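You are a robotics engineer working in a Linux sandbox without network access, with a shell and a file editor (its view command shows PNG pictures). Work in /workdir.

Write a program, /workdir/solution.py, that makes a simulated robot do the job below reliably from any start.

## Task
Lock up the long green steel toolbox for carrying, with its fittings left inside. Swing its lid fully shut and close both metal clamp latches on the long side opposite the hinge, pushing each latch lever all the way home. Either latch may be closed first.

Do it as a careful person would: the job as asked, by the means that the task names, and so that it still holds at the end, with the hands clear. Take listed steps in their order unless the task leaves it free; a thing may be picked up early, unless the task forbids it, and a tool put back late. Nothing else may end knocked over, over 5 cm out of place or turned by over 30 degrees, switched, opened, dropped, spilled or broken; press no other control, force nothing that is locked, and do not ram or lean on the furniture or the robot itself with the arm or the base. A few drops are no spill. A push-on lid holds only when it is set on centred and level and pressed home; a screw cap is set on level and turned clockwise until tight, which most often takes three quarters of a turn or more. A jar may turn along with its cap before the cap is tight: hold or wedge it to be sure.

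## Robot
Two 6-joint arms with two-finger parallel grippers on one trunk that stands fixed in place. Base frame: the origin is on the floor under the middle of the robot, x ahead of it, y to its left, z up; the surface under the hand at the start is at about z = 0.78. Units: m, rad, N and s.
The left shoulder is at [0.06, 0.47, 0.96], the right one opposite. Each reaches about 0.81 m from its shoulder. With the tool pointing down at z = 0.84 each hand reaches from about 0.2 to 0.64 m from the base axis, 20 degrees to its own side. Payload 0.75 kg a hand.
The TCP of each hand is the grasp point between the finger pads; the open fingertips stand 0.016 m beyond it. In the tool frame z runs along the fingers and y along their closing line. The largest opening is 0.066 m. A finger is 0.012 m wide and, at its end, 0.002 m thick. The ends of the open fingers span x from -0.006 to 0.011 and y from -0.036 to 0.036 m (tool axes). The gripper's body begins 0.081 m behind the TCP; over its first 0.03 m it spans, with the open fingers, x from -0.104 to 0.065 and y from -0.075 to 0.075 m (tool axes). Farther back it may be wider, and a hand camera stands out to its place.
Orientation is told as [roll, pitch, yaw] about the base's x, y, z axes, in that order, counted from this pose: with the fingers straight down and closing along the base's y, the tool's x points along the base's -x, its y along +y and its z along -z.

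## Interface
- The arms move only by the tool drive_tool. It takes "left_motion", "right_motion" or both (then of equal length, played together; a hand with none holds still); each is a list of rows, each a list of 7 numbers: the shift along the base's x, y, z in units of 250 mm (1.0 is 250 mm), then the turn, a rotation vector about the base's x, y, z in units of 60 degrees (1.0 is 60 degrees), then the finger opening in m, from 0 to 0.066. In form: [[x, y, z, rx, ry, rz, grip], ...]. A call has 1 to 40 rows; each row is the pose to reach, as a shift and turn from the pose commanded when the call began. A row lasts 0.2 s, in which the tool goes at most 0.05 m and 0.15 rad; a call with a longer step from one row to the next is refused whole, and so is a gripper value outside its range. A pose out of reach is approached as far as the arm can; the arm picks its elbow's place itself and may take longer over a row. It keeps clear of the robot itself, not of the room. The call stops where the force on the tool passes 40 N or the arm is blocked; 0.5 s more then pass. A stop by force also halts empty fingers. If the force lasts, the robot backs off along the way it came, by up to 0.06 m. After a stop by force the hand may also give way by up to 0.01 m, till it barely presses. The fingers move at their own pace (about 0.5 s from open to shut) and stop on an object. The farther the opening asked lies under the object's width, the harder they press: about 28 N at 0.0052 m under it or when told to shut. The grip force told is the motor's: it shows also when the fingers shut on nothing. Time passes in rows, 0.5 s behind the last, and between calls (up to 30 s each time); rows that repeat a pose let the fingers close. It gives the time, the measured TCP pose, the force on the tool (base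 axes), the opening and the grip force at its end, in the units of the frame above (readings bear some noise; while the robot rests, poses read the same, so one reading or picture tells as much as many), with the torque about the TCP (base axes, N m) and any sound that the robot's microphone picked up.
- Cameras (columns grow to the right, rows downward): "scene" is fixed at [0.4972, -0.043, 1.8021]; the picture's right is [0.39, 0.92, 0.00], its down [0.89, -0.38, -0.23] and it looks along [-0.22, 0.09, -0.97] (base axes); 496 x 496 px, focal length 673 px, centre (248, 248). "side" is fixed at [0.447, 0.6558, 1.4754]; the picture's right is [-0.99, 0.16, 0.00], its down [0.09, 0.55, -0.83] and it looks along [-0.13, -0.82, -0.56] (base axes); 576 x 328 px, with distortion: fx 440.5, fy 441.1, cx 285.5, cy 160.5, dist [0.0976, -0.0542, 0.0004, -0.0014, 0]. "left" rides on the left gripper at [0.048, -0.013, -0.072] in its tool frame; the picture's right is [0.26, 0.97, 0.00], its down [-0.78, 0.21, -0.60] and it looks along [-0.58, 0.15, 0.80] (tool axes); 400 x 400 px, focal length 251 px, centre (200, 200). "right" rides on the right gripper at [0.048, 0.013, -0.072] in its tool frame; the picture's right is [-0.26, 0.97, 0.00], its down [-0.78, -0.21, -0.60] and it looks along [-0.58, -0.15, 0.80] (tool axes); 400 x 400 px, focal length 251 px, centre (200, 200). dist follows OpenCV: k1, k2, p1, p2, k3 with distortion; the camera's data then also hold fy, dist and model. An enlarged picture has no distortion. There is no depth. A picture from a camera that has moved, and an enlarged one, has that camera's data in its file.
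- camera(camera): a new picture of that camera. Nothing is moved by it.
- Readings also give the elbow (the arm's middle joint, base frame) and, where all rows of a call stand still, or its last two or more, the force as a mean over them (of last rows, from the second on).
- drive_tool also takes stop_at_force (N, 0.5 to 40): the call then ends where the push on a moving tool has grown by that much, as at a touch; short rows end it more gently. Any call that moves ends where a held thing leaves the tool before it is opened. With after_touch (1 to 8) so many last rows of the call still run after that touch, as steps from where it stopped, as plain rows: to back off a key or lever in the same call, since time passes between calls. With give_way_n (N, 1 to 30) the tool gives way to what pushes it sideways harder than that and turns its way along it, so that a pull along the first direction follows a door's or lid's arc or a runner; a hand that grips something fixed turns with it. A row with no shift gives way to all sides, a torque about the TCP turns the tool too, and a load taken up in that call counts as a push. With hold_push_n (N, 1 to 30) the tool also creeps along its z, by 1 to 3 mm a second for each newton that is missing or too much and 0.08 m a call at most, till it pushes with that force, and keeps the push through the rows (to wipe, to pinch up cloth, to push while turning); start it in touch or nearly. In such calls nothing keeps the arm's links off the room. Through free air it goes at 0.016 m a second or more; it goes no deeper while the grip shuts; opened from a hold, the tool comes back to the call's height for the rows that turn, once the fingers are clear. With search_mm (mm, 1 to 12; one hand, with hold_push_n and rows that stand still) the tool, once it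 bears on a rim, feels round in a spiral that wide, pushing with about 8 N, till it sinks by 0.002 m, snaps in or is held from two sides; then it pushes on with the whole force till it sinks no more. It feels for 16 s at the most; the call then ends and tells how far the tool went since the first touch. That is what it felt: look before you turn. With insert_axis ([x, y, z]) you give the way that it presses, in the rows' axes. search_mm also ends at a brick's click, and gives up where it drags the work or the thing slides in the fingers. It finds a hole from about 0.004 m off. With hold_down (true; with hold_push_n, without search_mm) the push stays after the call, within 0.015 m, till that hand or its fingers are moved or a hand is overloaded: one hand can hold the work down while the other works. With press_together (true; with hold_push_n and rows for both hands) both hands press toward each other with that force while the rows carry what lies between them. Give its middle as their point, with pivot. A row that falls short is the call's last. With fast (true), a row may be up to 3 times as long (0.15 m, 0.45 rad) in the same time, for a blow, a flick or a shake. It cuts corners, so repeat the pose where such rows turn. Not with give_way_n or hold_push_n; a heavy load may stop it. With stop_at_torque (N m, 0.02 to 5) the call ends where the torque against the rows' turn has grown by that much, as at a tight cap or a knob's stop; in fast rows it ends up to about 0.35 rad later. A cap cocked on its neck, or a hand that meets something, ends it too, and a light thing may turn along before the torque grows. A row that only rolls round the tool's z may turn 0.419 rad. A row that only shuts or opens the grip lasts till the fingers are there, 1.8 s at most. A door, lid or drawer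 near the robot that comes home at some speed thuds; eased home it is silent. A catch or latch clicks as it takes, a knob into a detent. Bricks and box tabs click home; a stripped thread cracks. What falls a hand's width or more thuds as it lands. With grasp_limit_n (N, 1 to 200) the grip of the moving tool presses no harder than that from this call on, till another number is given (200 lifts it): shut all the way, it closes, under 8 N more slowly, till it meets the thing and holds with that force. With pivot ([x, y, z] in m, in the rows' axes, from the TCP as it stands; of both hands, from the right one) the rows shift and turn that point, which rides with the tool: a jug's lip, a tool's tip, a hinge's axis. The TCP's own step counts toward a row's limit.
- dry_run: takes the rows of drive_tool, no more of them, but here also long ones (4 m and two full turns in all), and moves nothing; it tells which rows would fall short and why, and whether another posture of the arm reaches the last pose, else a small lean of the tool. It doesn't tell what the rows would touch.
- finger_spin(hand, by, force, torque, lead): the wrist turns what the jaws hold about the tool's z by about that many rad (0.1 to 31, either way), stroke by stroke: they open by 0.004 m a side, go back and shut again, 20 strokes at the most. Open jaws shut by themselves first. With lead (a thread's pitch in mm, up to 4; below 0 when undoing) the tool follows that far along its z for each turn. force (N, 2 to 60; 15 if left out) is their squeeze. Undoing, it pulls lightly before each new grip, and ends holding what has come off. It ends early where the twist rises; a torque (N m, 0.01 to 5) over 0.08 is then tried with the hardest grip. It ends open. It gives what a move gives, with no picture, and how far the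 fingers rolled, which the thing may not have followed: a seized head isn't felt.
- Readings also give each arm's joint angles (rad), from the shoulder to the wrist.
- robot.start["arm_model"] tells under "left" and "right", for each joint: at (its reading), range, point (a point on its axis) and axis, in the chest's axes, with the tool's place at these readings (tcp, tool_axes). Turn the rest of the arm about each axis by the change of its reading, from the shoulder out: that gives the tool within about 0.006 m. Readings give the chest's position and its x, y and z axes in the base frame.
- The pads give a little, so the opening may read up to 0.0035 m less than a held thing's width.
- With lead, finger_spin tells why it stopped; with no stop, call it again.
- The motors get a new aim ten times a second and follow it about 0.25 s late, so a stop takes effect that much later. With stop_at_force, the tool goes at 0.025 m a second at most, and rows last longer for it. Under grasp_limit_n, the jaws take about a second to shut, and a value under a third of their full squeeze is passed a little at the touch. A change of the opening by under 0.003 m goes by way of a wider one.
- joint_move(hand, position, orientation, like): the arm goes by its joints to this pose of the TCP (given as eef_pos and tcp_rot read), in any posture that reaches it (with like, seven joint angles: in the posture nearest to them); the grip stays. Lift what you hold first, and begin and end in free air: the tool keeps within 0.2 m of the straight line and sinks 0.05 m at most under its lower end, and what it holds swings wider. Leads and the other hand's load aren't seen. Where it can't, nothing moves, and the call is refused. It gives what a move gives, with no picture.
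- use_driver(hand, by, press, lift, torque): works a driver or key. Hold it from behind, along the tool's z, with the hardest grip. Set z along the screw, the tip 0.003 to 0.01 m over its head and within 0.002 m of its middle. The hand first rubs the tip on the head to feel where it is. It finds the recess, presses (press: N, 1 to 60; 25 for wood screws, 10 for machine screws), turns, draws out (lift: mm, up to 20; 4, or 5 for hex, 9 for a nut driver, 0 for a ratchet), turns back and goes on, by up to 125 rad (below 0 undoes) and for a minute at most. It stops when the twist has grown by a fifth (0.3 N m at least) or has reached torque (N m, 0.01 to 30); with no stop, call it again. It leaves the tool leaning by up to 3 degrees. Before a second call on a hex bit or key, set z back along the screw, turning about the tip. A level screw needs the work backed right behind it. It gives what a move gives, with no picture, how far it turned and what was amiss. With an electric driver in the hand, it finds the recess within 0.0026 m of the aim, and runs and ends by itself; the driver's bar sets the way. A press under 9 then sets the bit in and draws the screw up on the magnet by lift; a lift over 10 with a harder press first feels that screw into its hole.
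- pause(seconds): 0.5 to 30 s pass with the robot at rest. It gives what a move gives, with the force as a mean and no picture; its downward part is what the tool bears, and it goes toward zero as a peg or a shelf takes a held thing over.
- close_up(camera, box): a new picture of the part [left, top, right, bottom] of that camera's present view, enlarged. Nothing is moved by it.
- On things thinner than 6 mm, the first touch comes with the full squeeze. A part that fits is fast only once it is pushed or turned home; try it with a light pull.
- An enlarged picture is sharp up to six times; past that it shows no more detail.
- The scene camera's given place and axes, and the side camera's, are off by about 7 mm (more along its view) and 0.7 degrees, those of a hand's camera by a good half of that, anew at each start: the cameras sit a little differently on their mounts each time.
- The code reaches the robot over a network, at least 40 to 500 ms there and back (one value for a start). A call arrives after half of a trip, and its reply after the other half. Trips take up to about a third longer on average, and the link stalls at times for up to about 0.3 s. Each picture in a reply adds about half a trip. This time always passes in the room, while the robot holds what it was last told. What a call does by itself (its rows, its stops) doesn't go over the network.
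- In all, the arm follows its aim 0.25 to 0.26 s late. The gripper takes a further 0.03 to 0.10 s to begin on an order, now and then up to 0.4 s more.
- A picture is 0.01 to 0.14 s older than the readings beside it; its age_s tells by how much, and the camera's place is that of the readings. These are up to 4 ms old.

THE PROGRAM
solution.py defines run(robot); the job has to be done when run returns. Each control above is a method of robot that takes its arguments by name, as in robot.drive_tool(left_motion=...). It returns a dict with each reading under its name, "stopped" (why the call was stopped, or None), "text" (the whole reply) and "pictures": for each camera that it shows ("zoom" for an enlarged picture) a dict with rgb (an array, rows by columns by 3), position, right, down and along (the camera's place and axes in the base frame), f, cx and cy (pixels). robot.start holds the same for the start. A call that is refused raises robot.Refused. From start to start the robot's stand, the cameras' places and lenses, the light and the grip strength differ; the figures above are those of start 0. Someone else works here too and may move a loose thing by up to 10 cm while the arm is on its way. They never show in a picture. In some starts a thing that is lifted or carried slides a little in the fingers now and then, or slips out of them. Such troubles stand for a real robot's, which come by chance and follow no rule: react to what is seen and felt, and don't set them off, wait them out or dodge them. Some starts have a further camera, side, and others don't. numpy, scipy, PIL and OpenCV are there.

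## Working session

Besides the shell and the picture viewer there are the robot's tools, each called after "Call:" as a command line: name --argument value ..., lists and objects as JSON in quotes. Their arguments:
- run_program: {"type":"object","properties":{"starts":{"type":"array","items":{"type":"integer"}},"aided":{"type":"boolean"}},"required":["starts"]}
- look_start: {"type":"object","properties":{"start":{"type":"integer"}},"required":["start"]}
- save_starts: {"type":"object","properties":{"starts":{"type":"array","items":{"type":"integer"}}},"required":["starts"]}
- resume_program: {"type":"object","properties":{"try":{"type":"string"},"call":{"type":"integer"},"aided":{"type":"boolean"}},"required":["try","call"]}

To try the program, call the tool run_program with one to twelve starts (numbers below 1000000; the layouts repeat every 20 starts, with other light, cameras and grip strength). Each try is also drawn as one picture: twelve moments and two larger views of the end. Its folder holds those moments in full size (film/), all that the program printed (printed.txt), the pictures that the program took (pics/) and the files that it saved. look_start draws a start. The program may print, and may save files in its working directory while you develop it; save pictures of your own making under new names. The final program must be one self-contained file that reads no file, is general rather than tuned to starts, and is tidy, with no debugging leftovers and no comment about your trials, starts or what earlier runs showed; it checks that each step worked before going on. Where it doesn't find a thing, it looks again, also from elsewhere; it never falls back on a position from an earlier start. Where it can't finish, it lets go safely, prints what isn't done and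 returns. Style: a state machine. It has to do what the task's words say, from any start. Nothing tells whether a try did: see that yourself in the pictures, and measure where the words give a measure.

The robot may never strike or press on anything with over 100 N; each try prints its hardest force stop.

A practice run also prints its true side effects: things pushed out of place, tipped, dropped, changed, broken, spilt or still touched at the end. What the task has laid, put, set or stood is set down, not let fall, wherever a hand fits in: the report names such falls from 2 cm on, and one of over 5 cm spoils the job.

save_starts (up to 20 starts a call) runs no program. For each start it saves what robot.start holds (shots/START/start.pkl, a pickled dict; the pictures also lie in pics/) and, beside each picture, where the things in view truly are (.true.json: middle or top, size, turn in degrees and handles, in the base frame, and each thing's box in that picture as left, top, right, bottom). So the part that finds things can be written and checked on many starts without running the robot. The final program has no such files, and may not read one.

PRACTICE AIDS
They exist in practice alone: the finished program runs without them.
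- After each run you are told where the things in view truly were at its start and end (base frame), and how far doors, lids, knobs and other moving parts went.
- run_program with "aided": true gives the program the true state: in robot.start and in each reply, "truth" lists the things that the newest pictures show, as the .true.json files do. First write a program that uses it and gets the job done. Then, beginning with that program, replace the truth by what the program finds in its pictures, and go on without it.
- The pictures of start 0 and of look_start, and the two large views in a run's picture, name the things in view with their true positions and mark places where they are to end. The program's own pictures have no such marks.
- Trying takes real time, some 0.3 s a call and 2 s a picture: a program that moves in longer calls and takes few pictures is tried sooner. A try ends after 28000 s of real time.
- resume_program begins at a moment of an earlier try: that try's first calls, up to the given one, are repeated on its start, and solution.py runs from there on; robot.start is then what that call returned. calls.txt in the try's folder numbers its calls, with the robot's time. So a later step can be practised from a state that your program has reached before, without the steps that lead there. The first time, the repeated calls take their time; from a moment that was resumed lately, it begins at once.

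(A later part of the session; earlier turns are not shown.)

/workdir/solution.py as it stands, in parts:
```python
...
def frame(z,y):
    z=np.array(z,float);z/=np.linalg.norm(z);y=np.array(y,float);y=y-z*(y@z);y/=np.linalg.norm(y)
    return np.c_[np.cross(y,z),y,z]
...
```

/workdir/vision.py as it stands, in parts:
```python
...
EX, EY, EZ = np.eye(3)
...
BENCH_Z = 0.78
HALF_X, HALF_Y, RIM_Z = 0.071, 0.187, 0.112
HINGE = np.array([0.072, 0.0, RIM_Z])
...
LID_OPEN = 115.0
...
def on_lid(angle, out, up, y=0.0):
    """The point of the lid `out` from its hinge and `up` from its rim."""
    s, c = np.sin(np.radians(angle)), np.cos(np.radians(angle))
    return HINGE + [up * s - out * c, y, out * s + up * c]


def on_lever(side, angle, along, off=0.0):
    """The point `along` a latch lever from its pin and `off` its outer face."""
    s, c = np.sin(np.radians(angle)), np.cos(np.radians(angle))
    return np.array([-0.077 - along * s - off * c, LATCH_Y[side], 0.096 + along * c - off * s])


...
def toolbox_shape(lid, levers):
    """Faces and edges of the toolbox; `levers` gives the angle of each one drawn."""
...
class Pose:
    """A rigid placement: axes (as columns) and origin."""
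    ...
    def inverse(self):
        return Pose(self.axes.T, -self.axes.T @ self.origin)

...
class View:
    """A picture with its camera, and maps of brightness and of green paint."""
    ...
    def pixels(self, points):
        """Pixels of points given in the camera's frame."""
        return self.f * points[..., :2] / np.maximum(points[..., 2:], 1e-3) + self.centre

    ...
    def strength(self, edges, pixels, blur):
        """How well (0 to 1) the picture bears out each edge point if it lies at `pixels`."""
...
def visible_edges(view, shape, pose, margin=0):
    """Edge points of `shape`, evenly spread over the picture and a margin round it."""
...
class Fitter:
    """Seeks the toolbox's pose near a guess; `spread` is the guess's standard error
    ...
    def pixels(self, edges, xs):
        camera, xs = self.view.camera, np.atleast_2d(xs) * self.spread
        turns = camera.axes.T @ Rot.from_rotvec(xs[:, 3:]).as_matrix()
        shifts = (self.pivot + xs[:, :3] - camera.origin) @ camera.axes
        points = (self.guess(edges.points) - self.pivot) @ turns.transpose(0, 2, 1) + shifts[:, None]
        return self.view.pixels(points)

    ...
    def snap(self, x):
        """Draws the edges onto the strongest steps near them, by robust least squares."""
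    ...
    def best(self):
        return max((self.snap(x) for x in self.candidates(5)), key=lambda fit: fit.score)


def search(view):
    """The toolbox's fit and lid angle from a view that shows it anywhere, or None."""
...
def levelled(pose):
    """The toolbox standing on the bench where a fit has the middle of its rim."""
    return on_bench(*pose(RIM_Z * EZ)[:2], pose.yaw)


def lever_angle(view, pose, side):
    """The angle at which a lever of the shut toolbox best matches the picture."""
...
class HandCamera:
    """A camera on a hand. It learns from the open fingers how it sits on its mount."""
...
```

```bash
cd /workdir && cat > job.py <<'EOF'


# ---------------------------------------------------------------------------
# The arms. A hand's pose is that of the middle of its fingertips, with the tool's axes.
# ---------------------------------------------------------------------------
SIDES = {"left": 1, "right": -1}
OPEN, SHUT = 0.066, 0.0
TIP = np.array([0.0035, 0.0, 0.016])
DOWN = np.diag([-1.0, 1.0, -1.0])
TURN_PER_ROW = 0.11


class Trouble(Exception):
    """A step did not work out."""


def pointing(along, closing):
    """Tool axes with the fingers along `along`, closing as nearly as can be along `closing`."""
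    z = np.array(along, float) / np.linalg.norm(along)
    x = np.cross(closing, z) / np.linalg.norm(np.cross(closing, z))
    return np.c_[x, np.cross(z, x), z]


class Arms:
    """Drives the fingertips to poses, and keeps the last readings and commands."""

    def __init__(self, robot):
        self.robot, self.reading = robot, robot.start
        self.aim = {hand: self.tip(hand) for hand in SIDES}
        self.grip = dict.fromkeys(SIDES, OPEN)
        self.clicks = 0

    def tip(self, hand):
        axes = Rot.from_euler("xyz", self.reading[hand + "_tcp_rot"]).as_matrix() @ DOWN
        return Pose(axes, self.reading[hand + "_eef_pos"] + axes @ TIP)

    def opening(self, hand):
        return self.reading[hand + "_grip_width"]

    def note(self, reply):
        if "left_eef_pos" in reply:
            self.reading = reply
        self.clicks += reply["text"].count("click")
        return reply

    def picture(self, camera):
        return self.note(self.robot.camera(camera=camera))["pictures"][camera]

    def rows(self, hand, poses):
        aim = self.aim[hand]
        return [[*((pose(-TIP) - aim(-TIP)) / 0.25).tolist(),
                 *(Rot.from_matrix(pose.axes @ aim.axes.T).as_rotvec() / np.radians(60)).tolist(),
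                 self.grip[hand]] for pose in poses]

    def can_reach(self, hand, poses):
        reply = self.robot.dry_run(**{hand + "_motion": self.rows(hand, poses)})
        return not any(value for key, value in reply.items() if "fall short" in key)

    def move(self, *stations, step=0.03, **options):
        """Goes through stations, each a dict of the moving hands' poses, `step` a row."""
        paths = {hand: [self.aim[hand]] for hand in stations[0]}
        for station in stations:
            legs = {hand: (paths[hand][-1], goal.origin - paths[hand][-1].origin,
                           Rot.from_matrix(goal.axes @ paths[hand][-1].axes.T).as_rotvec())
                    for hand, goal in station.items()}
            count = 1 + int(max(max(np.linalg.norm(shift) / step, np.linalg.norm(turn) / TURN_PER_ROW)
                                for _, shift, turn in legs.values()))
            for hand, (start, shift, turn) in legs.items():
                paths[hand] += [Pose(Rot.from_rotvec(turn * part).as_matrix() @ start.axes,
                                     start.origin + shift * part) for part in np.arange(1, count + 1) / count]
        for first in range(1, len(next(iter(paths.values()))), 40):
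            self.drive({hand: path[first:first + 40] for hand, path in paths.items()}, options)

    def drive(self, paths, options):
        motions = {hand + "_motion": self.rows(hand, path) for hand, path in paths.items()}
        reply = self.note(self.robot.drive_tool(**motions, **options))
        short = reply["stopped"] or "out of reach" in reply["text"]
        for hand, path in paths.items():
            self.aim[hand] = self.tip(hand) if short else path[-1]
        if reply["stopped"]:
            raise Trouble(reply["stopped"])

    def nudge(self, shifts, step=0.03):
        """Shifts the hands' commanded poses."""
        self.move({hand: Pose(self.aim[hand].axes, self.aim[hand].origin + shift)
                   for hand, shift in shifts.items()}, step=step)

    def steer(self, points, step=0.012, rounds=3):
        """Brings the fingertips, as they are read, to points; the soft joints need correcting."""
        for _ in range(rounds):
            misses = {hand: point - self.tip(hand).origin for hand, point in points.items()}
            if max(np.linalg.norm(miss) for miss in misses.values()) < 0.0015:
                break
            self.nudge(misses, step)

    def set_grip(self, hands, opening, force=200):
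        self.grip.update(dict.fromkeys(hands, opening))
        self.move({hand: self.aim[hand] for hand in hands}, grasp_limit_n=force)


# ---------------------------------------------------------------------------
# The job
# ---------------------------------------------------------------------------
TRAVEL_Z = BENCH_Z + 0.31
LOOKOUTS = [(0.28, 0.30, 0.02, 0.7), (0.26, 0.18, 0.10, 0.3), (0.22, 0.42, 0.06, 1.0)]  # x, y, rise, turn
HAND_SPREAD = np.array([0.015, 0.015, 0.015, 0.06, 0.06, 0.06])
LID_HOLD = (0.105, 0.028)       # where the fingertips bear on the lid's end walls
SQUEEZE = 0.012                 # how far past these walls they are sent
LEVER_TOOL = pointing((0.82, 0, -0.57), EY)
OVER_TOOL = pointing((0.2, 0, -1), EY)
LEVER_RAISED, LEVER_PUSHABLE, LEVER_HOME = 28.0, 55.0, 10.0
MOST_VISITS = 8


class State(Enum):
    SURVEY = auto()
    REACH_LID = auto()
    HOLD_LID = auto()
    LOWER_LID = auto()
    CHECK_LID = auto()
    CHECK_LATCH = auto()
    REACH_LATCH = auto()
    RAISE_LEVER = auto()
    PUSH_LEVER = auto()
    RECOVER = auto()
    FINISH = auto()


class Job:
    """The state machine: each state is the method of its name, and returns the next state."""

    def __init__(self, robot):
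        self.robot, self.arms = robot, Arms(robot)
        self.fixed_cameras = [name for name in ("scene", "side") if name in robot.start["pictures"]]
        self.cameras = {hand: HandCamera() for hand in SIDES}
        self.box = None             # the toolbox's pose
        self.frames = {}            # the same as each hand has it, with that hand's error
        self.lid = None             # the lid's angle
        self.levers = {}            # the angles of the levers, where known
        self.unlatched = list(SIDES)
        self.pushes = Counter()
        self.clicked = set()
        self.at_work = set()        # the hands that are down at the toolbox

    def run(self):
        state, visits = State.SURVEY, Counter()
        while state is not State.FINISH:
            visits[state, len(self.unlatched)] += 1
            if max(visits.values()) > MOST_VISITS:
                break
            try:
                state = getattr(self, state.name.lower())()
            except (Trouble, self.robot.Refused) as trouble:
                print(f"{state.name}: {trouble}")
                state = State.RECOVER
        self.finish()

    # Seeing ----------------------------------------------------------------

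    def view(self, camera):
        picture = self.arms.picture(camera)
        if camera in SIDES:
            return self.cameras[camera].view(picture, self.arms.tip(camera))
        return View(picture)

    def fit(self, hand, view, lid):
        """The toolbox near where a hand expects it, in that hand's view."""
        shape, tip = toolbox_shape(lid, self.levers), self.arms.tip(hand).origin
        for widening in (1.0, 1.7):
            fit = Fitter(view, shape, self.frames[hand], tip, widening * HAND_SPREAD).best()
            if fit.sound:
                break
        return fit

    def adopt(self, hand, fit, most=0.05):
        """Takes from a fit where the hand's fingertips stand on the toolbox."""
        tip = self.arms.tip(hand).origin
        origin = tip - self.box.axes @ fit.pose.inverse(tip)
        if not fit.sound or np.linalg.norm(origin - self.frames[hand].origin) > most:
            raise Trouble(f"the {hand} camera does not show the toolbox where it was")
        self.frames[hand] = Pose(self.box.axes, origin)

    def look(self, hand, most=0.05):
        self.adopt(hand, self.fit(hand, self.view(hand), self.lid), most)

    def look_at_lever(self, hand, most=0.05):
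        """Measures the angle of the hand's lever, and where the hand stands."""
        self.levers.pop(hand, None)
        view = self.view(hand)
        fit = self.fit(hand, view, self.lid)
        for _ in range(2):
            self.levers[hand] = lever_angle(view, fit.pose, hand)
            shape = toolbox_shape(self.lid, self.levers)
            fit = Fitter(view, shape, fit.pose, self.arms.tip(hand).origin, HAND_SPREAD).snap(np.zeros(6))
        self.adopt(hand, fit, most)
        return self.levers[hand]

    # Moving ----------------------------------------------------------------

    def station(self, hand, axes, point):
        """A hand's pose from axes and a point in the toolbox's frame."""
        return self.frames[hand] @ Pose(axes, np.array(point, float))

    def lookout(self, hand, number=0):
        x, y, rise, turn = LOOKOUTS[number]
        axes = Rot.from_rotvec(-SIDES[hand] * turn * EZ).as_matrix() @ DOWN
        return Pose(axes, np.array([x, SIDES[hand] * y, TRAVEL_Z + rise]))

    def park(self):
        """Draws the hands back from the toolbox, then up, and aside with the fingers open."""
        hands = sorted(self.at_work)
        if hands:
            tips = {hand: self.arms.tip(hand) for hand in hands}
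            back = {hand: Pose(tip.axes, tip(-0.05 * EZ)) for hand, tip in tips.items()}
            up = {}
            for hand, pose in back.items():
                ahead = pose.axes[:, 2]
                along = (0.1, 0.7 * ahead[1], -0.8)
                turn = np.cross(ahead, along) / np.linalg.norm(along)
                up[hand] = Pose(Rot.from_rotvec(turn).as_matrix() @ pose.axes,
                                np.r_[pose.origin[:2] - 0.02 * EX[:2], max(TRAVEL_Z, pose.origin[2])])
            self.arms.move(back, up)
            self.at_work.clear()
        self.arms.grip = dict.fromkeys(SIDES, OPEN)
        self.arms.move({hand: self.lookout(hand) for hand in SIDES})

    # States ----------------------------------------------------------------

    def survey(self):
        """Finds the toolbox, from other cameras and places if need be, and sees if it is shut."""
        self.park()
        for number in range(len(LOOKOUTS)):
            if number:
                self.arms.move({hand: self.lookout(hand, number) for hand in SIDES})
            found = next(filter(None, (search(self.view(name)) for name in [*self.fixed_cameras, *SIDES])), None)
            if found:
                break
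        else:
            print("The toolbox is nowhere to be seen.")
            self.lid = None
            return State.FINISH
        self.box, self.lid = levelled(found[0].pose), found[1]
        self.frames = dict.fromkeys(SIDES, self.box)
        for hand in SIDES:
            fit = self.fit(hand, self.view(hand), self.lid)
            if fit.sound:
                self.adopt(hand, fit, most=0.08)
        return State.REACH_LID if self.lid else State.CHECK_LATCH

    def lid_point(self, hand, angle, gap):
        """Where a hand bears on its end wall of the lid, or `gap` off it."""
        return on_lid(angle, *LID_HOLD, SIDES[hand] * (HALF_Y + gap))

    def lid_tool(self, hand, by_way_of):
        """Tool axes, as square to the end wall as the arm can keep all along the lid's arc."""
        side = SIDES[hand]
        for lean in (0.45, 0.6, 0.8):
            axes = pointing((lean, -0.8 * side, -0.4), side * EX)
            arc = [self.station(hand, axes, self.lid_point(hand, angle, -SQUEEZE)) for angle in (LID_OPEN, 60, -5)]
            if self.arms.can_reach(hand, [by_way_of, *arc]):
                break
        return axes

    def reach_lid(self):
        """Brings the shut fingertips up to both end walls of the open lid."""
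        over = {hand: self.station(hand, pointing((0.1, -0.6 * side, -0.8), (side, 1, 0)),
                                   (0.0, side * 0.30, TRAVEL_Z - BENCH_Z)) for hand, side in SIDES.items()}
        tools = {hand: self.lid_tool(hand, over[hand]) for hand in SIDES}
        self.at_work.update(SIDES)
        self.arms.move(over, {hand: self.station(hand, tools[hand], self.lid_point(hand, LID_OPEN, 0.09)
                                                 + (-0.02, 0, 0.02)) for hand in SIDES})
        for hand in SIDES:
            self.look(hand)
        self.arms.steer({hand: self.frames[hand](self.lid_point(hand, LID_OPEN, 0.04)) for hand in SIDES}, rounds=2)
        for hand in SIDES:
            self.look(hand, most=0.02)
        self.arms.set_grip(SIDES, SHUT)
        self.arms.steer({hand: self.frames[hand](self.lid_point(hand, LID_OPEN, 0.01)) for hand in SIDES})
        return State.HOLD_LID

    def short_of_aim(self, hand):
        """How far a hand stays out from its commanded pose, along the toolbox."""
        return SIDES[hand] * (self.arms.tip(hand).origin - self.arms.aim[hand].origin) @ self.box.axes[:, 1]

    def hold_lid(self):
        """Squeezes the lid between the hands, and feels that both bear on it."""
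        free = {hand: self.short_of_aim(hand) for hand in SIDES}
        self.arms.nudge({hand: -side * 0.008 * self.box.axes[:, 1] for hand, side in SIDES.items()}, step=0.003)
        # The wrists yield the way that the lid opens, so the hands also lean the way that it shuts.
        self.arms.nudge({hand: self.box.axes @ (self.lid_point(hand, LID_OPEN - 5, -SQUEEZE)
                                                - self.lid_point(hand, LID_OPEN, 0.002)) for hand in SIDES}, step=0.003)
        if min(self.short_of_aim(hand) - free[hand] for hand in SIDES) < 0.004:
            raise Trouble("the hands do not both bear on the lid")
        return State.LOWER_LID

    def about_hinge(self, hand):
        """The lid's angle by a hand's fingertips, and their distance from the hinge."""
        x, _, z = self.frames[hand].inverse(self.arms.tip(hand).origin) - HINGE
        return np.degrees(np.arctan2(z, -x) - np.arctan2(LID_HOLD[1], LID_HOLD[0])), np.hypot(x, z)

    def lower_lid(self):
        """Carries the lid round its hinge, ever more slowly, till it rests on the rim."""
        radius = {hand: self.about_hinge(hand)[1] for hand in SIDES}
        for angle in (100, 88, 76, 64, 52, 40, 28, 18, 10, 4, -2, -8):
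            shifts = {}
            for hand in SIDES:
                now, reach = self.about_hinge(hand)
                here, there = (on_lid(a, *LID_HOLD) - HINGE for a in (now, angle))
                outward = (radius[hand] - reach) * here / np.linalg.norm(here)
                shifts[hand] = self.box.axes @ (there - here + 0.6 * outward)
            self.arms.nudge(shifts, step=0.008 if angle > 15 else 0.001)
            if angle < 0 and min(self.about_hinge(hand)[0] for hand in SIDES) > angle + 4:
                break
        self.arms.move({hand: self.arms.tip(hand) for hand in SIDES}, step=0.005)
        self.arms.nudge({hand: side * 0.03 * self.box.axes[:, 1] for hand, side in SIDES.items()}, step=0.008)
        return State.CHECK_LID

    def check_lid(self):
        """Looks at the seam from both ends."""
        self.arms.nudge({hand: self.box.axes @ (-0.02, side * 0.04, 0.05) for hand, side in SIDES.items()})
        self.arms.set_grip(SIDES, OPEN)
        for hand in SIDES:
            view = self.view(hand)
            fit = self.fit(hand, view, 0.0)
            ajar = Fitter(view, toolbox_shape(4.0, self.levers), fit.pose, self.arms.tip(hand).origin, HAND_SPREAD)
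            if not fit.sound or ajar.snap(np.zeros(6)).score > fit.score:
                raise Trouble("the lid is not seen to be shut")
        return State.SURVEY

    def check_latch(self):
        """Looks at the next latch from above and beside it, where its lever's angle shows best."""
        if not self.unlatched:
            return State.FINISH
        hand = self.unlatched[0]
        side, pin = SIDES[hand], on_lever(hand, 0, 0)
        by_way_of = (self.station(hand, OVER_TOOL, pin + (-0.08, 0.03 * side, 0.10)) if hand in self.at_work
                     else self.station(hand, self.lookout(hand).axes, pin + (-0.08, 0.12 * side, 0.18)))
        self.at_work.add(hand)
        self.arms.move({hand: by_way_of},
                       {hand: self.station(hand, pointing(-EZ, (0.87 * side, 0.5, 0)), pin + (-0.05, 0.09 * side, 0.10))})
        angle = self.look_at_lever(hand)
        if angle > LEVER_HOME or (hand not in self.clicked and self.pushes[hand] < 2):
            return State.REACH_LATCH
        self.unlatched.remove(hand)
        self.park()
        return State.CHECK_LATCH

    def reach_latch(self):
        """Brings the open hand before the latch."""
        hand = self.unlatched[0]
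        pin = on_lever(hand, 0, 0)
        self.arms.move({hand: self.station(hand, OVER_TOOL, pin + (-0.08, 0.0, 0.10))},
                       {hand: self.station(hand, LEVER_TOOL, pin + (-0.085, 0.0, 0.025))})
        self.look(hand)
        return State.RAISE_LEVER if self.levers[hand] > LEVER_PUSHABLE else State.PUSH_LEVER

    def raise_lever(self):
        """Pinches the end of the lever lightly from its sides, and swings it up."""
        hand = self.unlatched[0]

        def pinch_point(angle, depth=0.012):
            return {hand: self.frames[hand](on_lever(hand, angle, 0.034) + depth * LEVER_TOOL[:, 2])}

        start = self.levers[hand]
        self.arms.steer(pinch_point(start, -0.022), rounds=2)
        self.look(hand, most=0.02)
        self.arms.steer(pinch_point(start))
        self.arms.set_grip([hand], SHUT, force=5)
        clicks, held = self.arms.clicks, 0.017 < self.arms.opening(hand) < 0.03
        try:
            for angle in np.linspace(start, LEVER_RAISED, 5)[1:] if held else ():
                self.arms.steer(pinch_point(angle), step=0.008, rounds=2)
        except Trouble as trouble:
            print(f"The {hand} lever was let go early: {trouble}")
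        self.arms.set_grip([hand], OPEN)
        self.arms.nudge({hand: self.box.axes @ (-0.035, 0, 0.01)})
        if self.arms.clicks > clicks:
            self.clicked.add(hand)
        return State.PUSH_LEVER if self.look_at_lever(hand, most=0.03) <= LEVER_PUSHABLE else State.CHECK_LATCH

    def push_lever(self):
        """Pushes the end of the lever home with the shut fingertips, a little farther each time."""
        hand = self.unlatched[0]

        def push_point(angle, off):
            return {hand: self.frames[hand](on_lever(hand, angle, 0.031, off))}

        start, clicks = self.levers[hand], self.arms.clicks
        self.arms.steer({hand: push_point(start, 0.005)[hand] - 0.03 * self.box.axes[:, 0]}, rounds=2)
        self.look(hand, most=0.02)
        self.arms.set_grip([hand], SHUT)
        self.arms.steer(push_point(start, 0.014))
        for angle in np.arange(start, 5, -12):
            self.arms.steer(push_point(angle, 0.006), step=0.004, rounds=1)
        self.arms.steer(push_point(0, 0.004 - 0.002 * min(self.pushes[hand], 3)), step=0.003, rounds=2)
        self.pushes[hand] += 1
        self.arms.nudge({hand: self.box.axes @ (-0.05, 0, 0.01)}, step=0.015)
        self.arms.set_grip([hand], OPEN)
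        if self.arms.clicks > clicks:
            self.clicked.add(hand)
        return State.CHECK_LATCH

    def recover(self):
        """Lets go and starts afresh from what is to be seen."""
        self.let_go()
        return State.SURVEY

    def let_go(self):
        pinching = [hand for hand in SIDES if self.arms.grip[hand] == SHUT and self.arms.opening(hand) > 0.005]
        if pinching:
            self.arms.set_grip(pinching, OPEN)
        self.park()

    def finish(self):
        """Takes the hands clear and tells what is left undone."""
        try:
            self.let_go()
        except (Trouble, self.robot.Refused) as trouble:
            print(f"The hands could not be taken fully clear: {trouble}")
        undone = [] if self.lid == 0 else ["the lid is not shut"]
        undone += [f"the {hand} latch is not closed" for hand in self.unlatched]
        print("Not done: " + "; ".join(undone) if undone else "Done: the lid is shut and both latches are closed.")


def run(robot):
    Job(robot).run()
EOF
cat > debug.py <<'EOF'


# ======== practice logging only ========
import pickle, time
np.set_printoptions(suppress=True, linewidth=200, precision=1)
LOG = open("log.txt", "w"); TRUTH = {}; CUR = {}
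def log(*a): print(*a, file=LOG, flush=True)
def tstate():
    g = lambda k, f: TRUTH.get(k, {}).get(f)
    if not TRUTH: return ""
    return f"lid={g('green toolbox lid','now')} L={g('rear green toolbox latch','now')} R={g('front green toolbox latch','now')} box={g('hip-roof toolbox','centre')},{g('hip-roof toolbox','yaw')},{g('hip-roof toolbox','tilt')}"
_note = Arms.note
def note(self, reply):
    for t in reply.get("truth", []): TRUTH[t["name"]] = t
    CUR["n"] = CUR.get("n", 0) + 1
    extra = [l for l in reply["text"].split("\n") if l and not l.startswith(("left_", "right_", "chest", "t:"))]
    if extra and "pictures" not in reply or any("heard" in l for l in extra): log("    !!", extra)
    return _note(self, reply)
Arms.note = note
_drive = Arms.drive
def drive(self, paths, options):
    try: _drive(self, paths, options)
    finally:
        job = CUR["job"]; s = ""
        for h, p in paths.items():
            f = job.frames.get(h); t = self.tip(h).origin
            s += f" {h[0]}:{(f.inverse(t) if f else t)*1000} lag{(t-p[-1].origin)*1000} g{self.opening(h)*1000:.0f}"
        log(f"  #{CUR['n']} t={self.reading['t']:.1f} n={len(p)}{s} {tstate()}")
Arms.drive = drive
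_reach = Arms.can_reach
def can_reach(self, hand, poses):
    CUR["n"] = CUR.get("n", 0) + 1
    r = _reach(self, hand, poses); log("  can_reach", hand, r); return r
Arms.can_reach = can_reach
def save(view, shape, pose, name):
    im = cv2.resize(((view.rgb[:, :, ::-1] / 255.) ** .7 * 255).astype(np.uint8), None, fx=2, fy=2, interpolation=cv2.INTER_CUBIC)
    e = visible_edges(view, shape, pose); px = view.pixels((view.camera.inverse @ pose)(e.points))
    for p, f in zip(px, view.strength(e, px, 1.2)[1]):
        if f: cv2.circle(im, tuple(int(round(v)) for v in (p + .5) * 2 - .5), 1, (255, 0, 255), -1)
    cv2.putText(im, name, (5, 30), 0, 1, (0, 255, 255), 2); cv2.imwrite(f"fit_{name}.jpg", im)
_view = Job.view
SHOTS = []
def view(self, camera):
    CUR["view"] = _view(self, camera); return CUR["view"]
Job.view = view
_adopt = Job.adopt
def adopt(self, hand, fit, most=0.05):
    old = self.frames[hand].origin
    save(CUR["view"], toolbox_shape(self.lid, self.levers), fit.pose, f"{CUR['n']:03d}_{hand}")
    try: _adopt(self, hand, fit, most)
    finally: log(f"  #{CUR['n']} look {hand} score {fit.score:.0f} sup {fit.support:.2f} change {(self.frames[hand].origin-old)*1000} origin {self.frames[hand].origin*1000} rot {np.degrees(Rot.from_matrix(fit.pose.axes@self.box.axes.T).as_rotvec())} levers { {k: float(v) for k, v in self.levers.items()} } cal {self.cameras[hand].certainty:.2f} {tstate()}")
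Job.adopt = adopt
_snap = Fitter.snap
def wrap(name):
    f = getattr(Job, name)
    def g(self):
        CUR["job"] = self; log(f"== {name} (call {CUR.get('n', 0)}) {tstate()}")
        try: r = f(self)
        except Exception as e:
            log("  EXC", repr(e)); raise
        if name == "survey" and self.box: log("  box", self.box.origin * 1000, np.degrees(self.box.yaw).round(1), "lid", self.lid)
        return r
    setattr(Job, name, g)
for _s in State: wrap(_s.name.lower())
EOF
cat > build.sh <<'EOF'
#!/bin/sh
# ./build.sh [debug]
cat head.py > final.py; sed 's/^from dataclasses import dataclass$//' vision.py | sed '1,/^import cv2/{/^import cv2/!d}' >> final.py; cat job.py >> final.py
if [ -n "$1" ]; then cat final.py debug.py $2 > solution.py; else cp final.py solution.py; fi
python3 -m py_compile solution.py && wc -l solution.py
EOF
chmod +x build.sh; ./build.sh debug; head -20 solution.py
```

```text
870 solution.py
"""Shuts the lid of the long green toolbox and closes both of its latches.

The toolbox is found by fitting a model of its edges to the pictures. A hand truly lies a
little off its readings, so before each touch its own camera measures where the fingertips
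stand on the toolbox. Both hands take the lid between them and ease it down; then each
hand swings up the latch lever on its side and pushes it home.
"""
from collections import Counter
from dataclasses import dataclass
from enum import Enum, auto

import cv2
import numpy as np
from scipy.spatial.transform import Rotation as Rot

EX, EY, EZ = np.eye(3)

# ---------------------------------------------------------------------------
# The toolbox. Its frame: origin in the middle of its foot, x from the latches
# to the hinge, y along it, z up. Angles are in degrees, 0 is shut.
```

Call:
run_program --starts '[6]' --aided true

```text
start 6: the program ran to its end; ended at 267 s after 113 calls; force stops 0; side effects: none; picture: runs/009_start6/film.png
truly, at the start (base frame, m): green toolbox lid middle [0.586, 0.05, 0.942], turned to 115.0 degrees (shut 0.0, open 115.0); front green toolbox latch middle [0.356, -0.025, 0.87], turned to 110.0 degrees (shut 0.0, open 110.0); rear green toolbox latch middle [0.356, 0.135, 0.87], turned to 110.0 degrees (shut 0.0, open 110.0); thread tape spool middle [0.432, 0.125, 0.791], turned -1.0 degrees; compression nut middle [0.429, -0.04, 0.792], turned 19.0 degrees; hip-roof toolbox middle [0.45, 0.05, 0.836], turned 0.0 degrees; toilet flapper middle [0.45, 0.19, 0.799], turned -1.0 degrees; compression nut middle [0.47, -0.09, 0.792], turned -1.0 degrees; thread tape spool middle [0.468, 0.07, 0.791], turned -1.0 degrees; compression nut middle [0.47, 0.01, 0.792], turned 39.0 degrees
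truly, at the end (base frame, m): green toolbox lid middle [0.451, 0.046, 0.929], turned to -0.0 degrees (shut 0.0, open 115.0); front green toolbox latch middle [0.373, -0.027, 0.894], turned to 0.0 degrees (shut 0.0, open 110.0); rear green toolbox latch middle [0.377, 0.133, 0.894], turned to 0.0 degrees (shut 0.0, open 110.0); green toolbox handle middle [0.481, 0.045, 0.956], turned to 180.0 degrees (shut 0.0, open 180.0); toilet flapper middle [0.455, 0.186, 0.799], turned -2.0 degrees; thread tape spool middle [0.435, 0.122, 0.791], turned -2.0 degrees; hip-roof toolbox middle [0.451, 0.046, 0.836], turned -1.0 degrees; compression nut middle [0.429, -0.043, 0.792], turned 18.0 degrees; thread tape spool middle [0.47, 0.066, 0.791], turned -2.0 degrees
truly, parts that move: green toolbox lid turns from 0 (shut) to 115 (open) degrees: 115 at the start, -0 to 115 on the way, -0 at the end; front green toolbox latch turns from 0 (shut) to 110 (open) degrees: 110 at the start, -0 to 110 on the way, 0 at the end; rear green toolbox latch turns from 0 (shut) to 110 (open) degrees: 110 at the start, -0 to 110 on the way, 0 at the end; inner red case latch turns from 0 (shut) to 110 (open) degrees: 0 at the start, 0 to 0 on the way, 0 at the end; bit case lid turns from 0 (shut) to 100 (open) degrees: -0 at the start, -0 to -0 on the way, -0 at the end; red case lid turns from 0 (shut) to 100 (open) degrees: -0 at the start, -0 to -0 on the way, -0 at the end; carton bottom flap turns from -100 (shut) to 30 (open) degrees: 0.1 at the start, 0.1 to 0.1 on the way, 0.1 at the end; carton end flap turns from -70 (shut) to 40 (open) degrees: -0.1 at the start, -0.1 to -0.1 on the way, -0.1 at the end
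The left lever was let go early: stopped in row 1 (left hand): the held thing left the tool; the commanded pose is now the measured one
The right lever was let go early: stopped in row 2 (right hand): the held thing left the tool; the commanded pose is now the measured one
Done: the lid is shut and both latches are closed.
```

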